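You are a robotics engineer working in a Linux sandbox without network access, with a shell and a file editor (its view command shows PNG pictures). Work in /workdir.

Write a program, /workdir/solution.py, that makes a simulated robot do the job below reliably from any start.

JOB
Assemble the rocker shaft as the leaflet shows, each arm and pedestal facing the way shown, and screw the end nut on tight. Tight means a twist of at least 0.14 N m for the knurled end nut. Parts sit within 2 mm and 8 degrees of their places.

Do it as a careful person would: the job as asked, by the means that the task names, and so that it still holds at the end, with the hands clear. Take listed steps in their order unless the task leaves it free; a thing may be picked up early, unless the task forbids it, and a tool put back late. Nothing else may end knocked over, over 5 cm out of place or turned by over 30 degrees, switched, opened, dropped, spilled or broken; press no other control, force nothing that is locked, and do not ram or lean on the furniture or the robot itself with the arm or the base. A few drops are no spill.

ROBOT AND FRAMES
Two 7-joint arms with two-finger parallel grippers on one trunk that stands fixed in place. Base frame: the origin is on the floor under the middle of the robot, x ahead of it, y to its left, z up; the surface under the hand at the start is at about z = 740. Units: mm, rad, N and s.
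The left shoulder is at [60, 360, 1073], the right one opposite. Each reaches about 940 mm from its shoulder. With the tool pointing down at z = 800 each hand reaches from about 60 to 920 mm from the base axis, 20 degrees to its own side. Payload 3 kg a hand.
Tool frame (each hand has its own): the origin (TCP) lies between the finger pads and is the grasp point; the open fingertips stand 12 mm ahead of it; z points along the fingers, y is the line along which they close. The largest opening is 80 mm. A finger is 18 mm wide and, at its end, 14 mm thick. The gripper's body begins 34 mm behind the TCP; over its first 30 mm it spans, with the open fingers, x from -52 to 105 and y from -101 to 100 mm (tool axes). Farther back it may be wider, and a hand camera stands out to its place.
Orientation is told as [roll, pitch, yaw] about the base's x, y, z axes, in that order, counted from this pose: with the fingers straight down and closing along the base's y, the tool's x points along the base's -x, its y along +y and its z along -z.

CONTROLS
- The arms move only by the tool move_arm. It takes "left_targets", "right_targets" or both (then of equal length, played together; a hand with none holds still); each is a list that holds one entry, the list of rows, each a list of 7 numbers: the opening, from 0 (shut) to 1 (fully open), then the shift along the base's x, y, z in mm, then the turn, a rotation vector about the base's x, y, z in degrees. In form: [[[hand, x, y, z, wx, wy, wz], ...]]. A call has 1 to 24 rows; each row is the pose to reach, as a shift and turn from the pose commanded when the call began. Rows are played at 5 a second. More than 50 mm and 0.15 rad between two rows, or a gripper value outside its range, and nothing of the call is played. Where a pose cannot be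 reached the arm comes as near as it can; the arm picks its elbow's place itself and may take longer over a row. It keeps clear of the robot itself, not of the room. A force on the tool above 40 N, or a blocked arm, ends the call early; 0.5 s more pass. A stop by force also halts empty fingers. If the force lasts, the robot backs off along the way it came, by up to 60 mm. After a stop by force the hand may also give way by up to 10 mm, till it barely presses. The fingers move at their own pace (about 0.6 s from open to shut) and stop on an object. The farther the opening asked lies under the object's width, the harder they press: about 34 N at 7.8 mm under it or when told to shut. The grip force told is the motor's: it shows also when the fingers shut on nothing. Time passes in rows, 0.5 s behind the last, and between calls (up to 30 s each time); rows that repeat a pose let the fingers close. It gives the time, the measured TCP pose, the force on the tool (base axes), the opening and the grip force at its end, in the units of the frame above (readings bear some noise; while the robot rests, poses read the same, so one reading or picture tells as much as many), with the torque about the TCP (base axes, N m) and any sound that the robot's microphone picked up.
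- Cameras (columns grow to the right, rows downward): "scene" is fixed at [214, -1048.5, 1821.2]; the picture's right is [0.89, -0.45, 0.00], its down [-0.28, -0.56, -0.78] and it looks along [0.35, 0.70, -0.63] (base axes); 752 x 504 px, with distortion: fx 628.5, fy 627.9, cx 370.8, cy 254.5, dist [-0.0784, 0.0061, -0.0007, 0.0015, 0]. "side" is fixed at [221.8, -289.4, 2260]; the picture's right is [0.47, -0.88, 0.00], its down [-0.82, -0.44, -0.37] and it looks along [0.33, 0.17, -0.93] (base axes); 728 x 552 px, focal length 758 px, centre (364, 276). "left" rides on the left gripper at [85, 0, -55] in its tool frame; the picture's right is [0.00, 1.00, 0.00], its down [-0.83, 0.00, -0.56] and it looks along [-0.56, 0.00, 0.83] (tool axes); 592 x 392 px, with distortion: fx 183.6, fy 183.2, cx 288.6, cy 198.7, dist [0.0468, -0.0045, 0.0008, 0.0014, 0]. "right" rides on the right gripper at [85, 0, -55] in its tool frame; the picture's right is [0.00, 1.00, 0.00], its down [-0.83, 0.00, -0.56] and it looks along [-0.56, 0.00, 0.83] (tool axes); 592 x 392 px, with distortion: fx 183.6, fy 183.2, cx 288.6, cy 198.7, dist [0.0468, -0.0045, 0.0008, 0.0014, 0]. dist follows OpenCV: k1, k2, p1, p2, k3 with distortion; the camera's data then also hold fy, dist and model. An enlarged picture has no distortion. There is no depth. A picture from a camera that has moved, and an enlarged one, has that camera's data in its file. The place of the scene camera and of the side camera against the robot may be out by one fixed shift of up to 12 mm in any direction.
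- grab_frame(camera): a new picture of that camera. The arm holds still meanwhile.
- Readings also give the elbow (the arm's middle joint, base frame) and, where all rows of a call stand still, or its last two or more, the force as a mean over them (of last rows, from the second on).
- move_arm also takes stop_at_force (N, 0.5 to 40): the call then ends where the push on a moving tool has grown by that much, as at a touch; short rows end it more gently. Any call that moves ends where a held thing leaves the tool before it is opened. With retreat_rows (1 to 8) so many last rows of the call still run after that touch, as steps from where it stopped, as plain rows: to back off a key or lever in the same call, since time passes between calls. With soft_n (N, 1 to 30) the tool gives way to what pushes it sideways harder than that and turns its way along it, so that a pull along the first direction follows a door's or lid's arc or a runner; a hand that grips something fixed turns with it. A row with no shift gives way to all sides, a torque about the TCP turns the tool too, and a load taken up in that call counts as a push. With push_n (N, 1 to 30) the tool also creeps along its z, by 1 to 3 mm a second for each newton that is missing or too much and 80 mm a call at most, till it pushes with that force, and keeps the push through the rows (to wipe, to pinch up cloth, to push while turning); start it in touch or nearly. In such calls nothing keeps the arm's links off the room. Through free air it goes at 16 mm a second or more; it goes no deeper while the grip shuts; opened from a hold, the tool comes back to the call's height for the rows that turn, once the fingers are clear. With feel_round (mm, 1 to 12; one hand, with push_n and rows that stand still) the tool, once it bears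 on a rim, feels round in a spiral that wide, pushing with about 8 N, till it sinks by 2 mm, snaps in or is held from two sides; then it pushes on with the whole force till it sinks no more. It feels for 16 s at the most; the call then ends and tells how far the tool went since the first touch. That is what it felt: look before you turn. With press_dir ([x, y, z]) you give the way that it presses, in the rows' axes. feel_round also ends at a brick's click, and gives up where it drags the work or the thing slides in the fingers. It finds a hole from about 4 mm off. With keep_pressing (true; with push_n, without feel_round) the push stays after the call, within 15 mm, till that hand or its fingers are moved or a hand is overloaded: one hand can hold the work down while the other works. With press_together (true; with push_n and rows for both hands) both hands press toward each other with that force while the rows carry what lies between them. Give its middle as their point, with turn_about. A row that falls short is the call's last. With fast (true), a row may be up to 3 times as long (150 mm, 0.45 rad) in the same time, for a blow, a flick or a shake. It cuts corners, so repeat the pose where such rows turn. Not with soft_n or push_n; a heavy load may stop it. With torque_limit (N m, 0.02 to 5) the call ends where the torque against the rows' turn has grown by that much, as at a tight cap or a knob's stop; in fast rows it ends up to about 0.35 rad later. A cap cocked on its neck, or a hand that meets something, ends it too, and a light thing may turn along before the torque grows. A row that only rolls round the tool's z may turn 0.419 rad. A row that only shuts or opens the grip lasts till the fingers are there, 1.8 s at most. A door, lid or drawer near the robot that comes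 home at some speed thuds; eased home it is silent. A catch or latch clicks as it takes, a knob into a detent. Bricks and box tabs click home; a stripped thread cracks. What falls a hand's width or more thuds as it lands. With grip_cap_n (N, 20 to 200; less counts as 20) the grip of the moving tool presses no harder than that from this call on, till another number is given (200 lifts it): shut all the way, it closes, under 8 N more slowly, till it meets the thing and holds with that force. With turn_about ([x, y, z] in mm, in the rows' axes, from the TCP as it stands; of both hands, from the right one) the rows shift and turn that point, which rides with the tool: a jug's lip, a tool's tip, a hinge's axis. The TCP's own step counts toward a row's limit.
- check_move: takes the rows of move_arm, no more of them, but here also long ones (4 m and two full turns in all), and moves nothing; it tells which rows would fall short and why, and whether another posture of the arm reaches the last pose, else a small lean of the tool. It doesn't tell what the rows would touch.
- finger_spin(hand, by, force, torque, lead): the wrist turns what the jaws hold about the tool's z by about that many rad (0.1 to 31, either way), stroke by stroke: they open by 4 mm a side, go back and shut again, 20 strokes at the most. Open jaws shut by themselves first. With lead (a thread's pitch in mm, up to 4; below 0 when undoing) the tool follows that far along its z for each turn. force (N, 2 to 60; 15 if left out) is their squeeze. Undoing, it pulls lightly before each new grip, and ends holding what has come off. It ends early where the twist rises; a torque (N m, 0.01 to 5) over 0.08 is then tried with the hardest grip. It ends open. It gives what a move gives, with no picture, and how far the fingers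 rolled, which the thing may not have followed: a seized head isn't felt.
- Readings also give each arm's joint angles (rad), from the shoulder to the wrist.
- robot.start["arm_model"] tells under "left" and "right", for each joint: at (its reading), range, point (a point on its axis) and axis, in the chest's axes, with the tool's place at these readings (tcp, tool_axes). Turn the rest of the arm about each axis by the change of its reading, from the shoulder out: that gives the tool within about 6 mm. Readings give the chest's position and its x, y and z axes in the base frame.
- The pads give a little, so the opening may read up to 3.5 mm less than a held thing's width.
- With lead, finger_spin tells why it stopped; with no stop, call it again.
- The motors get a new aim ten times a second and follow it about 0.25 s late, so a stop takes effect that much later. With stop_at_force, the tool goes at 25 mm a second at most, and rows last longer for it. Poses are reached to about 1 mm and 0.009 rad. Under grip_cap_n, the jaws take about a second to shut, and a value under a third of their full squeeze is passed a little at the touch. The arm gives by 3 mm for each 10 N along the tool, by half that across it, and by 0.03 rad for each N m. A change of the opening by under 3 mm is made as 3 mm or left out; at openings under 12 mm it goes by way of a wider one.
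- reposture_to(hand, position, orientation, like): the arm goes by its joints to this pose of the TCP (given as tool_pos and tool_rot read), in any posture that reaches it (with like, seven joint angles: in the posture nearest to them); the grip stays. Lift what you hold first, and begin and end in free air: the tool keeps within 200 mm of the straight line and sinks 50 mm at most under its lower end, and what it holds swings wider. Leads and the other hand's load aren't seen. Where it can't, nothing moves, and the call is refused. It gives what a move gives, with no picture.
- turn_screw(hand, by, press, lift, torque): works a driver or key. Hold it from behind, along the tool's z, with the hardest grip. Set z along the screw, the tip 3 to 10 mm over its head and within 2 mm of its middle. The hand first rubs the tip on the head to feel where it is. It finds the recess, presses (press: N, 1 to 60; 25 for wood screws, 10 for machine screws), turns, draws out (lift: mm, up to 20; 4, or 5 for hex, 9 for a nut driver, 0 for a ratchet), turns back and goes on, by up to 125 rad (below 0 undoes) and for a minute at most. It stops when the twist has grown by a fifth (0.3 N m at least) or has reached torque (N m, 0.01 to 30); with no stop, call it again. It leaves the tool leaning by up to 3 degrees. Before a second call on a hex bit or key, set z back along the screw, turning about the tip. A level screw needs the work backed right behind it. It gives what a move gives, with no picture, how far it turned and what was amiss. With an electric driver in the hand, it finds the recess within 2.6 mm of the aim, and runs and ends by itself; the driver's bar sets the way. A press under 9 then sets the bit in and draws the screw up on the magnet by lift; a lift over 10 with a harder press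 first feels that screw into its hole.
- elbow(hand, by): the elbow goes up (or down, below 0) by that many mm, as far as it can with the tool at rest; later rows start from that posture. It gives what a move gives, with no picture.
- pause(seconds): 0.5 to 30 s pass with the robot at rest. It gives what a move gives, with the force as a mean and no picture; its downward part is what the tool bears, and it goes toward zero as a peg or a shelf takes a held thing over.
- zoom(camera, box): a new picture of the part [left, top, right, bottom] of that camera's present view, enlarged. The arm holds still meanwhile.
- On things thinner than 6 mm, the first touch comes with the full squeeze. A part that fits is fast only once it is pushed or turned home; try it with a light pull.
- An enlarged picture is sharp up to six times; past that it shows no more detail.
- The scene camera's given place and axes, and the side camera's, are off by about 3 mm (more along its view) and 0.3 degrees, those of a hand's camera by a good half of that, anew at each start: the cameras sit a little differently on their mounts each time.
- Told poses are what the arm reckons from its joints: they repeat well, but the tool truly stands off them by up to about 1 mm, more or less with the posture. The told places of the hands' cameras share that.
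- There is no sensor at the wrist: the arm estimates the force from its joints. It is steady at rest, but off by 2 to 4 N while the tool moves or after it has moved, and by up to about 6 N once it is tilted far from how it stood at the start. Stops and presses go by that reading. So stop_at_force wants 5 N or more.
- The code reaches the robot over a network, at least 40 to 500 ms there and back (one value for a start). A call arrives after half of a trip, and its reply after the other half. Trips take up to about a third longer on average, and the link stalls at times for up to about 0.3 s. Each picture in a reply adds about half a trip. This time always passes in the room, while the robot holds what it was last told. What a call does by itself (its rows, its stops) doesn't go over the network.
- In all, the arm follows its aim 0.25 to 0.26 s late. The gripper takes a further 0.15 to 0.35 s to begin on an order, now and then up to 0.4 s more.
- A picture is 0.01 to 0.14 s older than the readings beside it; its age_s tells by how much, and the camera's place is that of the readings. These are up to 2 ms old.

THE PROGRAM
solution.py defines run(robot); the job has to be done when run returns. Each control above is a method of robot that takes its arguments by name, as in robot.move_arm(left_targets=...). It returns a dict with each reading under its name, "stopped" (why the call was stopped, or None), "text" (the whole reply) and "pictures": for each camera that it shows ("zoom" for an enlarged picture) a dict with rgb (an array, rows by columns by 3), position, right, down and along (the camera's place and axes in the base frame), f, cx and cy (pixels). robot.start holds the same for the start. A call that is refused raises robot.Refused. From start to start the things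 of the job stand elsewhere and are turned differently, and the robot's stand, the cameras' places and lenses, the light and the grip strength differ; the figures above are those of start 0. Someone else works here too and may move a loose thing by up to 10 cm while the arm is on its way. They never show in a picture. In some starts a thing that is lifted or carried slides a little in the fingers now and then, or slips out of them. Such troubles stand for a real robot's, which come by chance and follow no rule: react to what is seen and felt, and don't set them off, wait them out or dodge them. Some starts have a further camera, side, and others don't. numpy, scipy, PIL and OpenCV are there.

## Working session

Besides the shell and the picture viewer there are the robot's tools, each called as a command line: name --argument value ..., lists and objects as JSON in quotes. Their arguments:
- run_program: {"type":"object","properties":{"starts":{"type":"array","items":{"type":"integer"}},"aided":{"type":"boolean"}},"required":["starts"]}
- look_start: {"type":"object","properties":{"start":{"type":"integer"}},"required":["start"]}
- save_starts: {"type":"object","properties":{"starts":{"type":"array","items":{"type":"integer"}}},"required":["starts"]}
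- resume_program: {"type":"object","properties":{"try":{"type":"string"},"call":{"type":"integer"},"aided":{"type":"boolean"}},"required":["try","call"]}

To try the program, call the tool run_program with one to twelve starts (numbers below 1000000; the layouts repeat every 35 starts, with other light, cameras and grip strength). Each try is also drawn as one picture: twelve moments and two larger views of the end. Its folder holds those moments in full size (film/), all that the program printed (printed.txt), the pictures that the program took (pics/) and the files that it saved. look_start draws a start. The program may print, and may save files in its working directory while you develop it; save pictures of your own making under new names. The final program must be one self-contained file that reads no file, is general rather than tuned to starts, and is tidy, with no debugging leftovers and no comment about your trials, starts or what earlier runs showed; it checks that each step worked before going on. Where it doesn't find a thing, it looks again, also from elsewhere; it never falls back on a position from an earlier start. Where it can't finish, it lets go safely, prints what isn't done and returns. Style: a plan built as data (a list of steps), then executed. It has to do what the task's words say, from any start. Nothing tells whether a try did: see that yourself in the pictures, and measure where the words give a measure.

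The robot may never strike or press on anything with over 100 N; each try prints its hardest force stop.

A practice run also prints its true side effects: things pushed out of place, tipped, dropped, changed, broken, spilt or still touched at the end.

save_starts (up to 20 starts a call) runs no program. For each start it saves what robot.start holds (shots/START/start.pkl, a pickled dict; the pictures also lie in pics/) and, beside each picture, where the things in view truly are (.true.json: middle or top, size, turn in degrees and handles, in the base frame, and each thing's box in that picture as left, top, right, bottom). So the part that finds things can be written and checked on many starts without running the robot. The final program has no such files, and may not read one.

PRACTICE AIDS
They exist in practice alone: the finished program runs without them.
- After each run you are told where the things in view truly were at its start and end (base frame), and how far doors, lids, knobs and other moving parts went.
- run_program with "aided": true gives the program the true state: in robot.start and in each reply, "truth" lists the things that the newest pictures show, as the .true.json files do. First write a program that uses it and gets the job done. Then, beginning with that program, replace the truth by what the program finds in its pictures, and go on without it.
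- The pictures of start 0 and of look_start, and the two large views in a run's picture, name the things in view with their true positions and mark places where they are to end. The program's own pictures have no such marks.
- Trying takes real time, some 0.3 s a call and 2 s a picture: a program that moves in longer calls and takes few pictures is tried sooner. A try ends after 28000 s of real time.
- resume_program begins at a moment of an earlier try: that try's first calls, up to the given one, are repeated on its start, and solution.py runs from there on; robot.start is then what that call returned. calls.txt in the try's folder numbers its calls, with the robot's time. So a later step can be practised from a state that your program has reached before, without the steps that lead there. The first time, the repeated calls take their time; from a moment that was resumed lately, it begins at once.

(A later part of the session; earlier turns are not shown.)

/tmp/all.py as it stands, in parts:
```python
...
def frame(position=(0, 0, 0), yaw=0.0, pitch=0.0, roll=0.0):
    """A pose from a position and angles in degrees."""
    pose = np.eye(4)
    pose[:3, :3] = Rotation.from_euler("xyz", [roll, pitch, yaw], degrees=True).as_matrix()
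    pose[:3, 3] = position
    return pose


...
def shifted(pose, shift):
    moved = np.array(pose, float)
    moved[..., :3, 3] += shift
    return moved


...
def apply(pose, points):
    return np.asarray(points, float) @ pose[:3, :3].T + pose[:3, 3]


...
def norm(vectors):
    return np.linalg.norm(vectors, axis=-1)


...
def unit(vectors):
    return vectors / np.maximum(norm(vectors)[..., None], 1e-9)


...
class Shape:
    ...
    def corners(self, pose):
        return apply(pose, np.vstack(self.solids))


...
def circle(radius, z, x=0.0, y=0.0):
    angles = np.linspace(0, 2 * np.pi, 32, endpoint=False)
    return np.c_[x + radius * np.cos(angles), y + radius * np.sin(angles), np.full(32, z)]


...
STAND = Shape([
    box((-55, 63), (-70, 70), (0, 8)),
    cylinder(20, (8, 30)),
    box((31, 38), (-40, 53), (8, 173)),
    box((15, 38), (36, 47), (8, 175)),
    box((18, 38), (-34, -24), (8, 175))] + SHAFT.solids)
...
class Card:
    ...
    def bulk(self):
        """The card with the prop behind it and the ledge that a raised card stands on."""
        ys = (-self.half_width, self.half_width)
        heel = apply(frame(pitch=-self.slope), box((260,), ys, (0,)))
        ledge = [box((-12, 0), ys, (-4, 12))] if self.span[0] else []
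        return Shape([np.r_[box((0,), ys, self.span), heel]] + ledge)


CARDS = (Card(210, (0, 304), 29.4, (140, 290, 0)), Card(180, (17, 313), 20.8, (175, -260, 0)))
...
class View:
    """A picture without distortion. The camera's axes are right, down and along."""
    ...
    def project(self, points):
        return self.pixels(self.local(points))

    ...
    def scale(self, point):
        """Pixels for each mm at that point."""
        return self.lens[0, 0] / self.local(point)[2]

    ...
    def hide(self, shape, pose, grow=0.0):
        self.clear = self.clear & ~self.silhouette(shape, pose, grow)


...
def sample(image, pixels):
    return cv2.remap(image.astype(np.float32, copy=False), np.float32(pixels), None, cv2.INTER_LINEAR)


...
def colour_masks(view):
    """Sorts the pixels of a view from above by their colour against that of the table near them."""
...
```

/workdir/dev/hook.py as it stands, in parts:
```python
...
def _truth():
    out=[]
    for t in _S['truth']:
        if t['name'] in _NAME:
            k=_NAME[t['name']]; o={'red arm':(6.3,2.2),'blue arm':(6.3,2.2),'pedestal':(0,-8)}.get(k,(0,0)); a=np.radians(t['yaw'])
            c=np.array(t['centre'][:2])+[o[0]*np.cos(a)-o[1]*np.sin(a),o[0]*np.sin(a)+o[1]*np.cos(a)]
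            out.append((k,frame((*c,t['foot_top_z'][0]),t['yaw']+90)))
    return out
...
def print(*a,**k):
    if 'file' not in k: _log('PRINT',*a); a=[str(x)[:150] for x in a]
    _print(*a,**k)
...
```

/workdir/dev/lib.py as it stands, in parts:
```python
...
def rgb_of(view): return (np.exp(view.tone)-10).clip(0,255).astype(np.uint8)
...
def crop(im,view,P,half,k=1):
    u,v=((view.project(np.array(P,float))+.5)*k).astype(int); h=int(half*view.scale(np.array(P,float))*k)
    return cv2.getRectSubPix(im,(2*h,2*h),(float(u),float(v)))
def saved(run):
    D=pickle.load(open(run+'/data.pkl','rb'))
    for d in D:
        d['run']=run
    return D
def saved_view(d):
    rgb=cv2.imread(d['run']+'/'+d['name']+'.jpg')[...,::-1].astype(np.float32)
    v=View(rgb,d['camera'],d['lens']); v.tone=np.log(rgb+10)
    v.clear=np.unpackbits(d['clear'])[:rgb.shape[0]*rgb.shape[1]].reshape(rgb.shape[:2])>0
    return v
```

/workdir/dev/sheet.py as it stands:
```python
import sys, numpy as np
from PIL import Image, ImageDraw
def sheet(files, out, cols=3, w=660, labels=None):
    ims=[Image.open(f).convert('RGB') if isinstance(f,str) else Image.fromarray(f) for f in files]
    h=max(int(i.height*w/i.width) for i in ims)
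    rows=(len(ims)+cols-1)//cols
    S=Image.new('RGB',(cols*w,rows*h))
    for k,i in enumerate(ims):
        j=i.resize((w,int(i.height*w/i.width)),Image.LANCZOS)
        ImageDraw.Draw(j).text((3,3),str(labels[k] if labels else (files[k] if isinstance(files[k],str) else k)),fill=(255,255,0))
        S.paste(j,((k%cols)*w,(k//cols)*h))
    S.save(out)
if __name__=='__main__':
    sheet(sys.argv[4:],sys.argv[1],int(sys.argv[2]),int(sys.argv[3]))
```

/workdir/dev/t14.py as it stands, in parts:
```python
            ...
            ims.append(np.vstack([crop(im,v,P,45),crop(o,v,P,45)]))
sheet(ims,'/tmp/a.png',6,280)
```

run_program --starts '[71,72,73,75,77,79,82,85,88,92,98,104]' --aided true

```text
start 71: the program ran to its end; ended at 284 s after 227 calls; force stops 0; side effects: none; picture: runs/016_start71/film.png
truly, at the start (base frame, mm): shaft washer middle [833.0, -273.0, 756.0], turned -84.0 degrees; red rocker arm middle [693.0, 200.0, 749.0], turned 133.0 degrees; shaft pedestal middle [795.0, 135.0, 751.0], turned -155.0 degrees; blue rocker arm middle [642.0, 19.0, 749.0], turned -163.0 degrees; shaft washer middle [817.0, -211.0, 756.0], turned -73.0 degrees; spacer spring middle [785.0, 56.0, 752.0], turned -130.0 degrees; shaft washer middle [775.0, -288.0, 756.0], turned -76.0 degrees; blue rocker arm middle [532.0, 19.0, 749.0], turned 71.0 degrees; shaft pedestal middle [653.0, -144.0, 751.0], turned 27.0 degrees; red rocker arm middle [777.0, 257.0, 749.0], turned -108.0 degrees; shaft washer middle [759.0, -226.0, 756.0], turned -82.0 degrees; knurled end nut middle [566.0, -118.0, 749.0], turned 8.0 degrees; washer rack middle [796.0, -250.0, 749.0], turned -76.0 degrees
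truly, at the end (base frame, mm): shaft washer middle [481.0, 119.0, 741.0], turned -90.0 degrees; red rocker arm middle [376.0, 95.0, 749.0], turned -65.0 degrees; shaft pedestal middle [547.0, -120.0, 751.0], turned 90.0 degrees; blue rocker arm middle [653.0, 1.0, 754.0], turned -135.0 degrees; shaft washer middle [817.0, -211.0, 756.0], turned -73.0 degrees; spacer spring middle [503.0, -30.0, 751.0], turned 141.0 degrees; shaft washer middle [775.0, -288.0, 756.0], turned -76.0 degrees; blue rocker arm middle [532.0, 19.0, 749.0], turned 71.0 degrees; shaft pedestal middle [653.0, -144.0, 751.0], turned 27.0 degrees; red rocker arm middle [777.0, 257.0, 749.0], turned -108.0 degrees; shaft washer middle [759.0, -226.0, 756.0], turned -82.0 degrees; knurled end nut middle [591.0, 106.0, 749.0], turned 0.0 degrees; washer rack middle [796.0, -250.0, 749.0], turned -76.0 degrees; leaflet middle [1022.0, 218.0, 873.0], turned -89.0 degrees

start 72: the program ran to its end; ended at 376 s after 238 calls; force stops 0; side effects: none; picture: runs/016_start72/film.png
truly, at the start (base frame, mm): shaft washer middle [774.0, -249.0, 756.0], turned -88.0 degrees; red rocker arm middle [808.0, 193.0, 749.0], turned -64.0 degrees; shaft pedestal middle [856.0, -127.0, 751.0], turned 67.0 degrees; blue rocker arm middle [673.0, 217.0, 749.0], turned -149.0 degrees; shaft washer middle [764.0, -186.0, 756.0], turned -77.0 degrees; spacer spring middle [726.0, -357.0, 752.0], turned -164.0 degrees; shaft washer middle [715.0, -259.0, 756.0], turned -80.0 degrees; blue rocker arm middle [563.0, 56.0, 749.0], turned 9.0 degrees; shaft pedestal middle [472.0, 23.0, 751.0], turned -46.0 degrees; red rocker arm middle [769.0, 340.0, 749.0], turned 130.0 degrees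; shaft washer middle [705.0, -196.0, 756.0], turned -86.0 degrees; knurled end nut middle [581.0, -105.0, 749.0], turned -22.0 degrees; washer rack middle [739.0, -222.0, 749.0], turned -80.0 degrees
truly, at the end (base frame, mm): shaft washer middle [431.0, 221.0, 741.0], turned -81.0 degrees; red rocker arm middle [409.0, -216.0, 749.0], turned 126.0 degrees; shaft pedestal middle [580.0, -80.0, 751.0], turned -118.0 degrees; blue rocker arm middle [492.0, -21.0, 749.0], turned 169.0 degrees; shaft washer middle [764.0, -186.0, 756.0], turned -77.0 degrees; spacer spring middle [502.0, 160.0, 751.0], turned 154.0 degrees; shaft washer middle [715.0, -259.0, 756.0], turned -80.0 degrees; blue rocker arm middle [563.0, 56.0, 749.0], turned 9.0 degrees; shaft pedestal middle [472.0, 23.0, 751.0], turned -46.0 degrees; red rocker arm middle [769.0, 340.0, 749.0], turned 130.0 degrees; shaft washer middle [705.0, -196.0, 756.0], turned -86.0 degrees; knurled end nut middle [534.0, 18.0, 749.0], turned 60.0 degrees; washer rack middle [739.0, -222.0, 749.0], turned -81.0 degrees

start 73: the program ran to its end; ended at 251 s after 185 calls; force stops 0; side effects: none; picture: runs/016_start73/film.png
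truly, at the start (base frame, mm): shaft washer middle [827.0, -237.0, 756.0], turned -71.0 degrees; red rocker arm middle [638.0, -108.0, 749.0], turned 72.0 degrees; shaft pedestal middle [696.0, 222.0, 751.0], turned -8.0 degrees; blue rocker arm middle [474.0, 108.0, 749.0], turned 36.0 degrees; shaft washer middle [798.0, -180.0, 756.0], turned -60.0 degrees; spacer spring middle [852.0, -81.0, 752.0], turned -176.0 degrees; shaft washer middle [774.0, -264.0, 756.0], turned -63.0 degrees; blue rocker arm middle [790.0, 191.0, 749.0], turned 154.0 degrees; shaft pedestal middle [669.0, 126.0, 751.0], turned 129.0 degrees; red rocker arm middle [576.0, 97.0, 749.0], turned 154.0 degrees; shaft washer middle [745.0, -207.0, 756.0], turned -69.0 degrees; knurled end nut middle [583.0, -1.0, 749.0], turned 177.0 degrees
truly, at the end (base frame, mm): shaft washer middle [483.0, 7.0, 741.0], turned -92.0 degrees; red rocker arm middle [633.0, -111.0, 749.0], turned 52.0 degrees; shaft pedestal middle [698.0, 211.0, 751.0], turned -39.0 degrees; blue rocker arm middle [407.0, 131.0, 749.0], turned 16.0 degrees; shaft washer middle [798.0, -180.0, 756.0], turned -60.0 degrees; spacer spring middle [852.0, -81.0, 752.0], turned -176.0 degrees; shaft washer middle [774.0, -264.0, 756.0], turned -63.0 degrees; blue rocker arm middle [790.0, 191.0, 749.0], turned 154.0 degrees; shaft pedestal middle [669.0, 126.0, 751.0], turned 129.0 degrees; red rocker arm middle [576.0, 97.0, 749.0], turned 154.0 degrees; shaft washer middle [745.0, -207.0, 756.0], turned -69.0 degrees; knurled end nut middle [594.0, 10.0, 749.0], turned -179.0 degrees

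start 75: the program ran to its end; ended at 249 s after 201 calls; force stops 0; side effects: none; picture: runs/016_start75/film.png
truly, at the start (base frame, mm): shaft washer middle [746.0, -169.0, 756.0], turned -102.0 degrees; red rocker arm middle [565.0, 308.0, 749.0], turned 120.0 degrees; shaft pedestal middle [832.0, 104.0, 751.0], turned -109.0 degrees; blue rocker arm middle [522.0, 454.0, 749.0], turned -100.0 degrees; shaft washer middle [751.0, -105.0, 756.0], turned -91.0 degrees; spacer spring middle [627.0, -132.0, 752.0], turned -4.0 degrees; shaft washer middle [687.0, -164.0, 756.0], turned -94.0 degrees; blue rocker arm middle [699.0, 215.0, 749.0], turned -86.0 degrees; shaft pedestal middle [752.0, 102.0, 751.0], turned -25.0 degrees; red rocker arm middle [476.0, 103.0, 749.0], turned 135.0 degrees; shaft washer middle [691.0, -101.0, 756.0], turned -100.0 degrees; knurled end nut middle [715.0, -251.0, 749.0], turned -168.0 degrees; leaflet middle [893.0, 382.0, 873.0], turned -97.0 degrees
truly, at the end (base frame, mm): shaft washer middle [421.0, 200.0, 741.0], turned -90.0 degrees; red rocker arm middle [531.0, 175.0, 750.0], turned 77.0 degrees; shaft pedestal middle [832.0, 104.0, 751.0], turned -109.0 degrees; blue rocker arm middle [498.0, -209.0, 749.0], turned 50.0 degrees; shaft washer middle [751.0, -105.0, 756.0], turned -91.0 degrees; spacer spring middle [528.0, -28.0, 751.0], turned -17.0 degrees; shaft washer middle [687.0, -164.0, 756.0], turned -94.0 degrees; blue rocker arm middle [699.0, 215.0, 749.0], turned -86.0 degrees; shaft pedestal middle [752.0, 102.0, 751.0], turned -25.0 degrees; red rocker arm middle [476.0, 103.0, 749.0], turned 135.0 degrees; shaft washer middle [691.0, -101.0, 756.0], turned -100.0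 degrees; knurled end nut middle [417.0, 0.0, 754.0], turned 12.0 degrees; washer rack middle [719.0, -135.0, 749.0], turned -94.0 degrees

start 77: the program ran to its end; ended at 269 s after 224 calls; force stops 0; side effects: rk exhaust1 was dropped, not set down; rk intake3 was dropped, not set down; rk nut was dropped, not set down; picture: runs/016_start77/film.png
truly, at the start (base frame, mm): shaft washer middle [759.0, -201.0, 756.0], turned -69.0 degrees; red rocker arm middle [653.0, 335.0, 749.0], turned 75.0 degrees; shaft pedestal middle [580.0, -21.0, 751.0], turned 145.0 degrees; blue rocker arm middle [607.0, 158.0, 749.0], turned -73.0 degrees; shaft washer middle [727.0, -145.0, 756.0], turned -58.0 degrees; spacer spring middle [439.0, -106.0, 752.0], turned -122.0 degrees; shaft washer middle [706.0, -231.0, 756.0], turned -61.0 degrees; blue rocker arm middle [431.0, 134.0, 749.0], turned 69.0 degrees; shaft pedestal middle [541.0, 149.0, 751.0], turned 92.0 degrees; red rocker arm middle [700.0, 222.0, 749.0], turned -27.0 degrees; shaft washer middle [675.0, -175.0, 756.0], turned -67.0 degrees; knurled end nut middle [696.0, 135.0, 749.0], turned 43.0 degrees; leaflet middle [887.0, 334.0, 873.0], turned -88.0 degrees
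truly, at the end (base frame, mm): shaft washer middle [497.0, 240.0, 741.0], turned -112.0 degrees; red rocker arm middle [538.0, 27.0, 754.0], turned -173.0 degrees; shaft pedestal middle [384.0, -70.0, 751.0], turned -4.0 degrees; blue rocker arm middle [470.0, -98.0, 749.0], turned -52.0 degrees; shaft washer middle [727.0, -145.0, 756.0], turned -58.0 degrees; spacer spring middle [457.0, 128.0, 751.0], turned 123.0 degrees; shaft washer middle [706.0, -231.0, 756.0], turned -61.0 degrees; blue rocker arm middle [431.0, 134.0, 749.0], turned 69.0 degrees; shaft pedestal middle [541.0, 149.0, 751.0], turned 92.0 degrees; red rocker arm middle [700.0, 222.0, 749.0], turned -27.0 degrees; shaft washer middle [675.0, -175.0, 756.0], turned -67.0 degrees; knurled end nut middle [366.0, -156.0, 749.0], turned 32.0 degrees; washer rack middle [717.0, -188.0, 749.0], turned -61.0 degrees

start 79: the program ran to its end; ended at 394 s after 227 calls; force stops 0; side effects: none; picture: runs/016_start79/film.png
truly, at the start (base frame, mm): shaft washer middle [642.0, -324.0, 756.0], turned -123.0 degrees; red rocker arm middle [515.0, 165.0, 749.0], turned -140.0 degrees; shaft pedestal middle [459.0, -126.0, 751.0], turned -145.0 degrees; blue rocker arm middle [595.0, 263.0, 749.0], turned -73.0 degrees; shaft washer middle [669.0, -266.0, 756.0], turned -112.0 degrees; spacer spring middle [788.0, -89.0, 752.0], turned 179.0 degrees; shaft washer middle [587.0, -298.0, 756.0], turned -115.0 degrees; blue rocker arm middle [700.0, 110.0, 749.0], turned -56.0 degrees; shaft pedestal middle [863.0, -75.0, 751.0], turned -95.0 degrees; red rocker arm middle [570.0, -11.0, 749.0], turned 84.0 degrees; shaft washer middle [615.0, -240.0, 756.0], turned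 -121.0 degrees; knurled end nut middle [823.0, -337.0, 749.0], turned 145.0 degrees; washer rack middle [628.0, -282.0, 749.0], turned -115.0 degrees
truly, at the end (base frame, mm): shaft washer middle [363.0, 252.0, 741.0], turned -136.0 degrees; red rocker arm middle [529.0, 164.0, 749.0], turned 123.0 degrees; shaft pedestal middle [496.0, -43.0, 751.0], turned -112.0 degrees; blue rocker arm middle [490.0, -105.0, 754.0], turned -16.0 degrees; shaft washer middle [669.0, -266.0, 756.0], turned -112.0 degrees; spacer spring middle [433.0, 1.0, 752.0], turned -160.0 degrees; shaft washer middle [587.0, -298.0, 756.0], turned -115.0 degrees; blue rocker arm middle [700.0, 110.0, 749.0], turned -56.0 degrees; shaft pedestal middle [863.0, -75.0, 751.0], turned -95.0 degrees; red rocker arm middle [570.0, -11.0, 749.0], turned 84.0 degrees; shaft washer middle [615.0, -240.0, 756.0], turned -121.0 degrees; knurled end nut middle [428.0, 119.0, 749.0], turned 145.0 degrees; washer rack middle [628.0, -282.0, 749.0], turned -115.0 degrees

start 82: the program ran to its end; ended at 288 s after 217 calls; force stops 0; side effects: none; picture: runs/016_start82/film.png
truly, at the start (base frame, mm): shaft washer middle [703.0, -130.0, 756.0], turned -103.0 degrees; red rocker arm middle [587.0, 482.0, 749.0], turned -62.0 degrees; shaft pedestal middle [776.0, 112.0, 751.0], turned 113.0 degrees; blue rocker arm middle [704.0, 285.0, 749.0], turned -77.0 degrees; shaft washer middle [709.0, -66.0, 756.0], turned -92.0 degrees; spacer spring middle [578.0, -17.0, 752.0], turned 49.0 degrees; shaft washer middle [644.0, -124.0, 756.0], turned -95.0 degrees; blue rocker arm middle [564.0, 284.0, 749.0], turned 122.0 degrees; shaft pedestal middle [516.0, 71.0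, 751.0], turned 92.0 degrees; red rocker arm middle [761.0, 387.0, 749.0], turned -113.0 degrees; shaft washer middle [649.0, -61.0, 756.0], turned -101.0 degrees; knurled end nut middle [567.0, -121.0, 749.0], turned 154.0 degrees
truly, at the end (base frame, mm):

start 85: the program ran to its end; ended at 297 s after 210 calls; force stops 0; side effects: rk spring5 on the floor; picture: runs/016_start85/film.png
truly, at the start (base frame, mm): shaft washer middle [790.0, -252.0, 756.0], turned -80.0 degrees; red rocker arm middle [483.0, 213.0, 749.0], turned 46.0 degrees; shaft pedestal middle [700.0, 153.0, 751.0], turned 73.0 degrees; blue rocker arm middle [633.0, 281.0, 749.0], turned -124.0 degrees; shaft washer middle [770.0, -191.0, 756.0], turned -69.0 degrees; spacer spring middle [649.0, -262.0, 752.0], turned 104.0 degrees; shaft washer middle [734.0, -271.0, 756.0], turned -72.0 degrees; blue rocker arm middle [485.0, -57.0, 749.0], turned -57.0 degrees; shaft pedestal middle [569.0, -134.0, 751.0], turned -25.0 degrees; red rocker arm middle [615.0, 55.0, 749.0], turned -154.0 degrees; shaft washer middle [713.0, -210.0, 756.0], turned -78.0 degrees; knurled end nut middle [465.0, -171.0, 749.0], turned -137.0 degrees
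truly, at the end (base frame, mm): shaft washer middle [435.0, 19.0, 749.0], turned -7.0 degrees; red rocker arm middle [458.0, 53.0, 749.0], turned -95.0 degrees; shaft pedestal middle [514.0, 55.0, 751.0], turned 99.0 degrees; blue rocker arm middle [416.0, 15.0, 752.0], turned -70.0 degrees; shaft washer middle [770.0, -191.0, 756.0], turned -69.0 degrees; spacer spring middle [35.0, -150.0, 11.0], turned 122.0 degrees; shaft washer middle [734.0, -271.0, 756.0], turned -72.0 degrees; blue rocker arm middle [485.0, -57.0, 749.0], turned -57.0 degrees; shaft pedestal middle [569.0, -134.0, 751.0], turned -25.0 degrees; red rocker arm middle [615.0, 55.0, 749.0], turned -154.0 degrees; shaft washer middle [713.0, -210.0, 756.0], turned -78.0 degrees; knurled end nut middle [460.0, -155.0, 754.0], turned 137.0 degrees; washer rack middle [752.0, -231.0, 749.0], turned -72.0 degrees

start 88: the program ran to its end; ended at 337 s after 224 calls; force stops 0; side effects: none; picture: runs/016_start88/film.png
truly, at the start (base frame, mm): shaft washer middle [742.0, -163.0, 756.0], turned -97.0 degrees; red rocker arm middle [633.0, 155.0, 749.0], turned -46.0 degrees; shaft pedestal middle [662.0, 336.0, 751.0], turned 99.0 degrees; blue rocker arm middle [519.0, 103.0, 749.0], turned -148.0 degrees; shaft washer middle [741.0, -99.0, 756.0], turned -86.0 degrees; spacer spring middle [677.0, -327.0, 752.0], turned -130.0 degrees; shaft washer middle [682.0, -164.0, 756.0], turned -89.0 degrees; blue rocker arm middle [526.0, -69.0, 749.0], turned -89.0 degrees; shaft pedestal middle [438.0, 238.0, 751.0], turned 54.0 degrees; red rocker arm middle [637.0, 255.0, 749.0], turned 146.0 degrees; shaft washer middle [681.0, -100.0, 756.0], turned -95.0 degrees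; knurled end nut middle [808.0, -123.0, 749.0], turned 107.0 degrees; washer rack middle [712.0, -131.0, 749.0], turned -89.0 degrees
truly, at the end (base frame, mm): shaft washer middle [539.0, 223.0, 741.0], turned -91.0 degrees; red rocker arm middle [355.0, -165.0, 749.0], turned -114.0 degrees; shaft pedestal middle [509.0, -104.0, 759.0], turned 93.0 degrees; blue rocker arm middle [466.0, 22.0, 750.0], turned -34.0 degrees; shaft washer middle [741.0, -99.0, 756.0], turned -86.0 degrees; spacer spring middle [288.0, 7.0, 752.0], turned -120.0 degrees; shaft washer middle [682.0, -164.0, 756.0], turned -89.0 degrees; blue rocker arm middle [527.0, -69.0, 749.0], turned -85.0 degrees; shaft pedestal middle [438.0, 238.0, 751.0], turned 54.0 degrees; red rocker arm middle [637.0, 255.0, 749.0], turned 146.0 degrees; shaft washer middle [681.0, -100.0, 756.0], turned -95.0 degrees; knurled end nut middle [464.0, -5.0, 749.0], turned 122.0 degrees; washer rack middle [712.0, -131.0, 749.0], turned -89.0 degrees; leaflet middle [854.0, 265.0, 873.0], turned -81.0 degrees

start 92: the program ran to its end; ended at 308 s after 217 calls; force stops 0; side effects: none; picture: runs/016_start92/film.png
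truly, at the start (base frame, mm): shaft washer middle [829.0, -136.0, 756.0], turned -72.0 degrees; red rocker arm middle [501.0, 312.0, 749.0], turned 102.0 degrees; shaft pedestal middle [797.0, 246.0, 751.0], turned -160.0 degrees; blue rocker arm middle [586.0, 350.0, 749.0], turned 121.0 degrees; shaft washer middle [801.0, -78.0, 756.0], turned -61.0 degrees; spacer spring middle [711.0, -262.0, 752.0], turned -179.0 degrees; shaft washer middle [775.0, -162.0, 756.0], turned -64.0 degrees; blue rocker arm middle [459.0, 131.0, 749.0], turned -152.0 degrees; shaft pedestal middle [667.0, -60.0, 751.0], turned 78.0 degrees; red rocker arm middle [694.0, 287.0, 749.0], turned 39.0 degrees; shaft washer middle [747.0, -105.0, 756.0], turned -70.0 degrees; knurled end nut middle [562.0, -91.0, 749.0], turned -29.0 degrees; washer rack middle [788.0, -120.0, 749.0], turned -64.0 degrees
truly, at the end (base frame, mm):

start 98: the program ran to its end; ended at 258 s after 207 calls; force stops 0; side effects: none; picture: runs/016_start98/film.png
truly, at the start (base frame, mm): shaft washer middle [703.0, -294.0, 756.0], turned -117.0 degrees; red rocker arm middle [632.0, 80.0, 749.0], turned -154.0 degrees; shaft pedestal middle [460.0, -49.0, 751.0], turned -131.0 degrees; blue rocker arm middle [466.0, 179.0, 749.0], turned 37.0 degrees; shaft washer middle [724.0, -234.0, 756.0], turned -106.0 degrees; spacer spring middle [509.0, -137.0, 752.0], turned 91.0 degrees; shaft washer middle [647.0, -275.0, 756.0], turned -109.0 degrees; blue rocker arm middle [620.0, 295.0, 749.0], turned 170.0 degrees; shaft pedestal middle [544.0, -76.0, 751.0], turned -104.0 degrees; red rocker arm middle [736.0, 228.0, 749.0], turned -126.0 degrees; shaft washer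 middle [668.0, -214.0, 756.0], turned -115.0 degrees; knurled end nut middle [441.0, -245.0, 749.0], turned 126.0 degrees
truly, at the end (base frame, mm): shaft washer middle [582.0, -4.0, 741.0], turned -87.0 degrees; red rocker arm middle [445.0, 97.0, 749.0], turned 98.0 degrees; shaft pedestal middle [473.0, -13.0, 756.0], turned 26.0 degrees; blue rocker arm middle [484.0, 114.0, 749.0], turned 116.0 degrees; shaft washer middle [724.0, -234.0, 756.0], turned -106.0 degrees; spacer spring middle [554.0, -290.0, 751.0], turned 172.0 degrees; shaft washer middle [647.0, -275.0, 756.0], turned -109.0 degrees; blue rocker arm middle [620.0, 295.0, 749.0], turned 170.0 degrees; shaft pedestal middle [545.0, -74.0, 751.0], turned -103.0 degrees; red rocker arm middle [736.0, 228.0, 749.0], turned -126.0 degrees; shaft washer middle [668.0, -214.0, 756.0], turned -115.0 degrees; knurled end nut middle [539.0, -99.0, 749.0], turned 167.0 degrees; leaflet middle [904.0, 194.0, 873.0], turned -93.0 degrees; washer rack middle [685.0, -254.0, 749.0], turned -109.0 degrees

start 104: the program ran to its end; ended at 266 s after 211 calls; force stops 0; side effects: none; picture: runs/016_start104/film.png
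truly, at the start (base frame, mm): shaft washer middle [806.0, -188.0, 756.0], turned -109.0 degrees; red rocker arm middle [600.0, 97.0, 749.0], turned -179.0 degrees; shaft pedestal middle [510.0, 309.0, 751.0], turned -72.0 degrees; blue rocker arm middle [485.0, 153.0, 749.0], turned 137.0 degrees; shaft washer middle [818.0, -125.0, 756.0], turned -98.0 degrees; spacer spring middle [577.0, -96.0, 752.0], turned -48.0 degrees; shaft washer middle [747.0, -176.0, 756.0], turned -101.0 degrees; blue rocker arm middle [655.0, 194.0, 749.0], turned 5.0 degrees; shaft pedestal middle [576.0, -15.0, 751.0], turned -179.0 degrees; red rocker arm middle [764.0, 205.0, 749.0], turned -54.0 degrees; shaft washer middle [760.0, -113.0, 756.0], turned -107.0 degrees; knurled end nut middle [651.0, -192.0, 749.0], turned -56.0 degrees
truly, at the end (base frame, mm): shaft washer middle [559.0, 221.0, 741.0], turned -90.0 degrees; red rocker arm middle [587.0, 45.0, 749.0], turned 96.0 degrees; shaft pedestal middle [353.0, 13.0, 751.0], turned -164.0 degrees; blue rocker arm middle [458.0, 469.0, 750.0], turned -126.0 degrees; shaft washer middle [818.0, -125.0, 756.0], turned -98.0 degrees; spacer spring middle [529.0, 20.0, 752.0], turned -17.0 degrees; shaft washer middle [747.0, -176.0, 756.0], turned -101.0 degrees; blue rocker arm middle [655.0, 194.0, 749.0], turned 5.0 degrees; shaft pedestal middle [576.0, -15.0, 751.0], turned -179.0 degrees; red rocker arm middle [764.0, 205.0, 749.0], turned -54.0 degrees; shaft washer middle [760.0, -113.0, 756.0], turned -107.0 degrees; knurled end nut middle [514.0, -71.0, 749.0], turned -60.0 degrees
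```

```bash
cd /workdir; grep -h "DROP\|TROUBLE" runs/016_*/log.txt | sed -E "s/^ *[0-9]+ c[0-9]+ //; s/'size': \[[^]]*\], //; s/array//; s/'yaw': [-0-9.]+, //; s/'foot_top_z'//; s/[][(){}',:]//g; s/ +/ /g" | sort -k2,2 -k3,3n -k4,4n | cut -c1-90 | awk '{printf "%s | ", $0; if (NR%2==0) print ""}'; grep -h "stand (" runs/016_*/log.txt | cut -c1-140
```

```text
TROUBLE NoneType object has no attribute pose | DROP blue arm 50 -30. 35. 14. tilt 90 734.0 774.0 | 
DROP blue arm 50 -4. -5. 12. tilt 17 737.0 767.0 | DROP blue arm 50 12. 79. 9. tilt 180 740.0 758.0 | 
DROP blue arm 50 13. 1. 14. tilt 90 734.0 774.0 | DROP blue arm 110  | 
DROP blue arm 110  | DROP blue arm 110 -54. -58. 10. tilt 90 725.0 774.0 | 
DROP blue arm 210 -30. -18. 9. tilt 180 740.0 758.0 | DROP blue arm 210 -36. 34. 9. tilt 180 740.0 758.0 | 
DROP blue arm 210 -53. 11. 9. tilt 0 740.0 758.0 | DROP blue arm 210 58. -109. 9. tilt 0 740.0 758.0 | 
DROP end nut 50 -26. 78. 9. tilt 180 740.0 757.0 | DROP end nut 50 -29. -15. 9. tilt 0 740.0 758.0 | 
DROP end nut 50 -6. 10. 9. tilt 0 740.0 758.0 | DROP end nut 50 0. 5. 14. tilt 127 734.0 774.0 | 
DROP end nut 50 22. 3. 9. tilt 180 740.0 757.0 | DROP end nut 50 59. 61. 9. tilt 180 740.0 757.0 | 
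DROP end nut 110 -3. 0. 14. tilt 120 738.0 770.0 | DROP end nut 110 -9. -14. 9. tilt 0 740.0 758.0 | 
DROP end nut 110 14. 9. 9. tilt 0 740.0 758.0 | DROP end nut 110 3. -3. 9. tilt 0 740.0 758.0 | 
DROP end nut 210 -134. -76. 9. tilt 0 740.0 758.0 | DROP end nut 210 8. 19. 9. tilt 180 740.0 757.0 | 
DROP pedestal 50 -13. 0. 11. tilt 0 740.0 762.0 | DROP pedestal 50 13. -13. 16. tilt 90 730.0 783.0 | 
DROP pedestal 50 20. 0. 11. tilt 0 740.0 762.0 | DROP pedestal 110 -116. 10. 11. tilt 180 740.0 762.0 | 
DROP pedestal 110 -4. 37. 11. tilt 0 740.0 762.0 | DROP pedestal 110 14. 15. 11. tilt 0 740.0 762.0 | 
DROP pedestal 110 17. 4. 11. tilt 0 740.0 762.0 | DROP pedestal 110 59. 39. 22. tilt 90 740.0 784.0 | 
DROP pedestal 110 89. -4. 19. tilt 27 740.0 779.0 | DROP pedestal 210 -67. 13. 11. tilt 180 740.0 762.0 | 
DROP red arm 50 -11. 64. 9. tilt 0 740.0 758.0 | DROP red arm 50 -13. -55. 9. tilt 0 740.0 758.0 | 
DROP red arm 50 -7. -31. 9. tilt 0 740.0 758.0 | DROP red arm 50 -9. -5. 10. tilt 90 725.0 774.0 | 
DROP red arm 50 18. -7. 9. tilt 0 740.0 758.0 | DROP red arm 110 -44. 55. 9. tilt 180 740.0 758.0 | 
DROP red arm 110 -5. -90. 9. tilt 0 740.0 758.0 | DROP red arm 110 -65. -5. 9. tilt 180 740.0 758.0 | 
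DROP red arm 210  | DROP red arm 210  | 
DROP red arm 210 -71. -116. 9. tilt 180 740.0 758.0 | DROP red arm 210 38. 107. 14. tilt 90 734.0 774.0 | 
DROP spring 50 -12. -48. 11. tilt 90 737.0 766.0 | DROP spring 50 22. 40. 11. tilt 90 736.0 767.0 | 
DROP spring 50 23. 30. 11. tilt 90 739.0 764.0 | DROP spring 50 24. 26. 11. tilt 90 738.0 765.0 | 
DROP spring 50 49. 60. 12. tilt 180 740.0 764.0 | DROP spring 110 -172. 7. 12. tilt 0 740.0 764.0 | 
DROP spring 110 -7. 21. 12. tilt 0 740.0 764.0 | DROP spring 110 92. 58. 12. tilt 180 740.0 764.0 | 
DROP spring 210 -465. -190. -729. tilt 90 -3.0 26.0 | DROP spring 210 134. -150. 11. tilt 90 736.0 767.0 | 
DROP spring 210 187. -76. 21. tilt 90 749.0 773.0 | TROUBLE the left arm did not get there stopped in row 7 left hand the held thing left the  | 
TROUBLE the right arm did not get there stopped in row 10 right hand the held thing left t | DROP washer 50 -1. 1. 1. tilt 0 740.0 743.0 | 
DROP washer 50 1. -1. 1. tilt 0 740.0 743.0 | DROP washer 50 1. 0. 1. tilt 0 740.0 743.0 | 
DROP washer 50 1. 0. 1. tilt 0 740.0 743.0 | DROP washer 50 11. 1. 1. tilt 180 740.0 743.0 | 
DROP washer 110  | DROP washer 110  | 
DROP washer 110 3. 7. 1. tilt 0 740.0 743.0 | DROP washer 210 -77. 32. 1. tilt 180 740.0 743.0 | 
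DROP washer 210 -3. 0. 1. tilt 180 740.0 743.0 | DROP washer 210 -1. 23. 1. tilt 0 740.0 743.0 | 
DROP washer 210  |   43 c42 stand (723.6,19.5,740.0|0,0,-0) cards ['(876.9,298.4,740.0|0,29,0)', '(899.7,-247.8,740.0|0,21,0)'] 12
  41 c42 stand (770.5,-80.3,740.0|0,-0,-0) cards ['(926.1,213.3,740.0|2,29,-0)', '(950.7,-342.7,740.0|0,21,0)'] 12
  51 c42 stand (720.2,-30.8,740.0|0,0,-0) cards ['(878.9,225.9,740.0|0,29,0)', '(898.6,-293.7,740.0|0,21,0)'] 12
  45 c42 stand (770.4,-30.1,740.0|-0,-0,-0) cards ['(920.6,222.7,740.0|3,29,-0)', '(951.2,-296.0,740.0|0,21,0)'] 12
  40 c42 stand (670.2,69.5,740.0|-0,-0,0) cards ['(798.2,392.1,740.0|-6,29,-0)', '(847.7,-196.4,740.0|0,21,0)'] 11
  38 c42 stand (670.5,19.7,740.0|-0,-0,-0) cards ['(792.7,328.6,740.0|3,29,-0)', '(846.5,-244.6,740.0|0,21,0)'] 12
  60 c41 stand (670.7,-81.1,740.0|-0,-0,0) cards ['(762.5,271.2,740.0|3,29,-0)', '(849.5,-345.9,740.0|0,21,0)'] 12
  42 c42 stand (669.9,120.3,740.0|-0,-0,-0) cards ['(823.3,425.0,740.0|2,29,-0)', '(846.7,-145.9,740.0|0,21,0)'] 12
  46 c42 stand (672.0,-80.3,740.0|-0,-0,0) cards ['(816.8,232.6,740.0|2,29,-0)', '(850.1,-345.3,740.0|0,21,0)'] 12
  54 c42 stand (670.8,19.7,740.0|-0,0,0) cards ['(758.6,246.8,740.0|9,29,0)', '(850.4,-246.0,740.0|0,21,0)'] 12
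  47 c42 stand (720.6,70.1,740.0|-0,-0,-0) cards ['(876.1,359.7,740.0|2,29,-0)', '(894.2,-195.2,740.0|0,21,0)'] 12
  41 c42 stand (670.5,-80.7,740.0|-0,-0,-0) cards ['(809.4,193.5,740.0|-3,29,0)', '(847.9,-343.3,740.0|0,21,0)'] 12
```

```bash
cd /workdir; grep -B4 -A1 "TROUBLE the" runs/016_*/log.txt | cut -c1-190 | cut -d/ -f2-; for r in $(grep -l "TROUBLE the" runs/016_*/log.txt); do c=$(grep "TROUBLE the" $r | awk '{print substr($2,2)}'); sed -n "$((c-3)),$((c))p" $(dirname $r)/calls.txt; done; sed -n 258,261p runs/013_start50/calls.txt; grep -c TAKE runs/016_*/log.txt | tr '\n' ' '
```

```text
016_start104/log.txt- 247 c201 TAKE blue arm right (478.9,155.7,756.0|-43,0,0) open 42.0 cost 7.9 to (723.6,19.5,931.0|90,0,0)
016_start104/log.txt- 257 c206   width 25.2
016_start104/log.txt- 259 c207    stop: move_arm stopped in row 10 (right hand): the held thing left the tool; the commanded pose is now the measured one [-0.7, -0.4, 0.7] [0.2, 0.0, -0
016_start104/log.txt- 259 c207    heard: heard: thud, thud
016_start104/log.txt: 259 c207 TROUBLE the right arm did not get there: stopped in row 10 (right hand): the held thing left the tool; the commanded pose is now the measured one
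--
016_start73/log.txt-  87 c77    reposture_to []
016_start73/log.txt-  95 c80    reposture_to []
016_start73/log.txt-  98 c85 TAKE pedestal left (694.9,214.1,759.0|-98,10,0) open 44.0 cost 8.0 to (770.4,-30.1,927.0|180,10,0)
016_start73/log.txt- 107 c90    stop: move_arm stopped in row 7 (left hand): the held thing left the tool; the commanded pose is now the measured one [0.6, 1.1, -1.4] [-0.7, 0.4, 0.5]
016_start73/log.txt: 107 c90 TROUBLE the left arm did not get there: stopped in row 7 (left hand): the held thing left the tool; the commanded pose is now the measured one
016_start73/log.txt- 128 c96    reposture_to []
204 252.5 s move_arm
205 254.3 s move_arm
206 256.6 s move_arm
207 258.9 s move_arm
87 101.0 s move_arm
88 103.5 s move_arm
89 105.3 s move_arm
90 107.4 s move_arm
258 371.7 s move_arm
259 373.9 s move_arm
260 375.9 s move_arm
261 377.4 s move_arm
runs/016_start104/log.txt:6 runs/016_start71/log.txt:6 runs/016_start72/log.txt:6 runs/016_start73/log.txt:5 runs/016_start75/log.txt:5 runs/016_start77/log.txt:6 runs/016_start79/log.txt:6 runs/016_start82/log.txt:6 runs/016_start85/log.txt:6 runs/016_start88/log.txt:6 runs/016_start92/log.txt:6 runs/016_start98/log.txt:6 
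```

```bash
cd /workdir/dev; grep -h DROP ../runs/016_start77/log.txt | cut -c1-60; cat > t15.py <<'E'
from lib import *
NAME={'shaft washer':'washer','red rocker arm':'red arm','blue rocker arm':'blue arm','shaft pedestal':'pedestal','spacer spring':'spring','knurled end nut':'end nut'}
ims=[];L=[]
for run in sorted(glob.glob('../runs/016_*')):
    for d in saved(run):
        if d['name'].endswith('close'):
            T=[t for t in d['truth'] if t['name'] in NAME and norm(np.subtract(t['centre'][:2],d['point'][:2]))<12]
            if T and T[0]['tilt']>5 and not (T[0]['tilt']==180 and NAME[T[0]['name']] in('washer','spring')):
                v=saved_view(d); t=T[0]; im=(rgb_of(v)*1.3).clip(0,255).astype(np.uint8)
                ims.append(crop(im,v,t['centre'],52)); L.append(f"{run[-3:]} {d['name'][:4]} {NAME[t['name']]} t{t['tilt']} z{t['centre'][2]} y{t['yaw']}")
o=np.argsort([l.split(' ',2)[2] for l in L])
sheet([ims[i] for i in o],'/tmp/a.png',8,240,[L[i] for i in o]); print(len(ims))
E
python3 t15.py
```

```text
  72 c67 DROP spring 50 [(array([24., 26., 11.]), {'size': [
 104 c94 DROP end nut 210 [(array([-134.,  -76.,    9.]), {'
 148 c125 DROP pedestal 110 [(array([-116.,   10.,   11.]), 
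 184 c155 DROP red arm 210 [(array([ 38., 107.,  14.]), {'si
 228 c188 DROP washer 210 [(array([-3.,  0.,  1.]), {'size':
 265 c218 DROP blue arm 210 [(array([-30., -18.,   9.]), {'s
29
```

View /tmp/a.png

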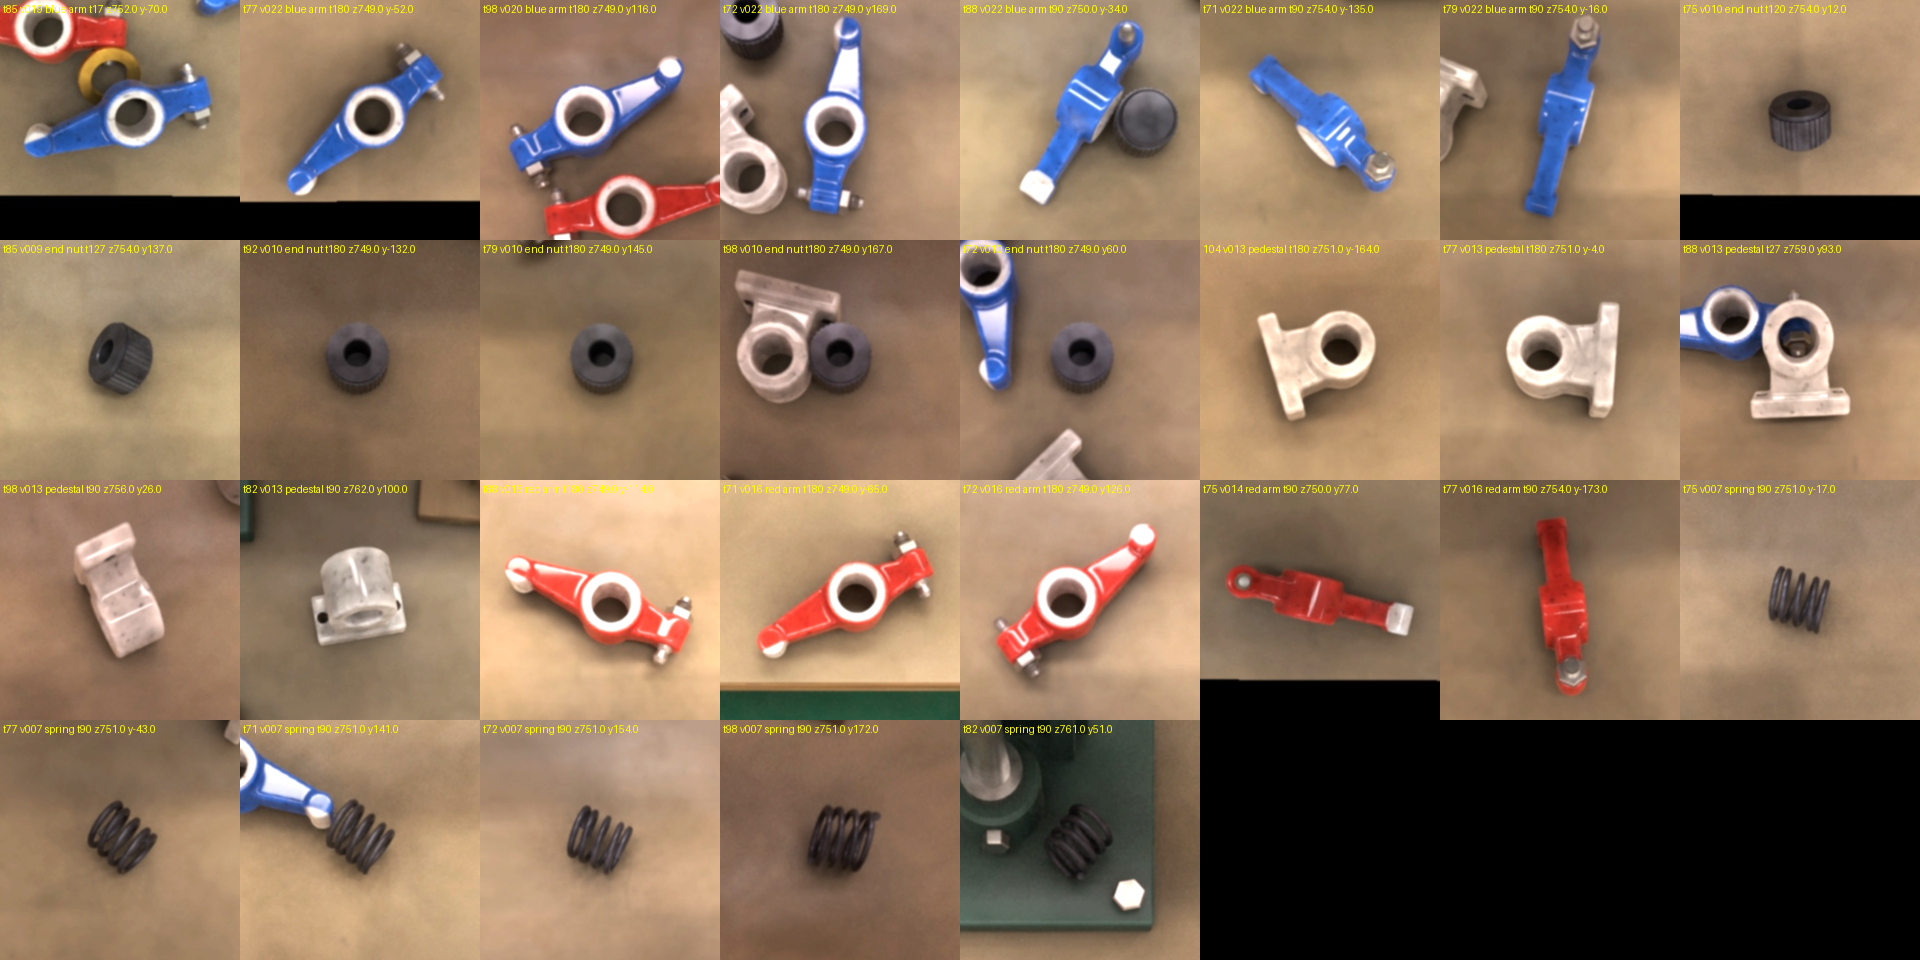

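```bash
cd /workdir/dev; python3 -c "
import scipy; print(scipy.__version__)
from scipy.spatial.transform import Rotation as R
print(R.align_vectors([(0,0,-1)],[(0,0,1)])[0].as_matrix().round(2))"; cat > t16.py <<'E'
from lib import *
from multiprocessing import Pool
NAME={'shaft washer':'washer','red rocker arm':'red arm','blue rocker arm':'blue arm','shaft pedestal':'pedestal','spacer spring':'spring','knurled end nut':'end nut'}
def rest(kind,down):
    d=unit(np.array(down,float)); p=frame(yaw=0)
    p=frame(pitch=np.degrees(np.arccos(-d[2])))@frame(yaw=-np.degrees(np.arctan2(d[1],d[0])))
    m=apply(p,(0,0,kind.height/2)); return shifted(p,(-m[0],-m[1],-kind.shape.corners(p)[:,2].min()))
H=[('pedestal',(0,0,-1)),('pedestal',(1,0,0)),('pedestal',(-.287,.958,0)),('spring',(0,0,-1)),('spring',(1,0,0)),('end nut',(0,0,-1)),('end nut',(0,0,1)),('end nut',(1,0,0)),('end nut',(.83,0,.56))]
def work(d):
    v=saved_view(d); out=[]
    if d.get('stand') is not None:
        v.hide(STAND,d['stand'],4)
        for c,p in zip(CARDS,d['cards']): v.hide(c.bulk(),p,4)
    if not v.clear.any(): return out
    m=colour_masks(v); done=[]
    for t in d['truth']:
        k=NAME.get(t['name'])
        if k not in('pedestal','spring','end nut') or t['centre'] in done or t['foot_top_z'][0]>745: continue
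        done.append(t['centre']); P=np.array(t['centre'])
        if sample(v.clear,v.project(circle(22,P[2],*P[:2]))[None]).mean()<0.99: continue
        sc=v.scale(P); c=np.int32(v.project(P)); h=int(60*sc)
        if min(c)<0: continue
        w=View(np.zeros((2,2,3)),v.camera,v.lens.copy()); lo=np.maximum(c-h,0); sl=np.s_[lo[1]:c[1]+h,lo[0]:c[0]+h]
        w.lens[:2,2]-=lo; w.tone=v.tone[sl].copy(); w.clear=v.clear[sl].copy()
        out.append(dict(run=d['run'][-3:],name=d['name'],kind=k,tilt=t['tilt'],P=P,view=w,masks={a:b[sl].copy() for a,b in m.items()},dist=norm(P-v.camera[:3,3])))
    return out
if __name__=='__main__':
    D=[]
    for run in sorted(glob.glob('../runs/016_*')): D+=[d for d in saved(run) if d['name'][5:] in('top','close','far')]
    for run in sorted(glob.glob('../runs/013_*')): D+=[d for d in saved(run)[:70] if d['name'][5:] in('top',)]
    with Pool(2) as p: R=sum(p.map(work,D),[])
    pickle.dump(R,open('/tmp/grey.pkl','wb')); print(len(D),len(R))
    import collections; print(collections.Counter((r['kind'],int(r['tilt']),r['dist']<260) for r in R))
    ims=[];L=[]
    for k in('spring','end nut'):
        S=sorted([r for r in R if r['kind']==k and r['tilt']==0],key=lambda r:r['dist'])
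        for i in np.linspace(0,len(S)-1,24).astype(int):
            r=S[i]; ims.append(crop((rgb_of(r['view'])*1.3).clip(0,255).astype(np.uint8),r['view'],r['P'],28)); L.append('%d'%r['dist'])
    sheet(ims,'/tmp/a.png',12,140,L)
E
OMP_NUM_THREADS=1 python3 t16.py
```

```text
1.16.1
[[-1.  0.  0.]
 [ 0.  1.  0.]
 [-0.  0. -1.]]
338 301
Counter({('pedestal', 0, np.False_): 77, ('end nut', 0, np.False_): 58, ('pedestal', 0, np.True_): 32, ('end nut', 0, np.True_): 29, ('spring', 0, np.False_): 20, ('spring', 0, np.True_): 19, ('spring', 90, np.False_): 18, ('end nut', 180, np.False_): 12, ('spring', 90, np.True_): 5, ('end nut', 180, np.True_): 5, ('spring', 180, np.False_): 4, ('pedestal', 180, np.False_): 4, ('pedestal', 90, np.False_): 4, ('spring', 180, np.True_): 2, ('pedestal', 180, np.True_): 2, ('end nut', 120, np.False_): 2, ('pedestal', 90, np.True_): 2, ('pedestal', 27, np.False_): 2, ('end nut', 120, np.True_): 1, ('end nut', 127, np.False_): 1, ('end nut', 127, np.True_): 1, ('pedestal', 27, np.True_): 1})
```

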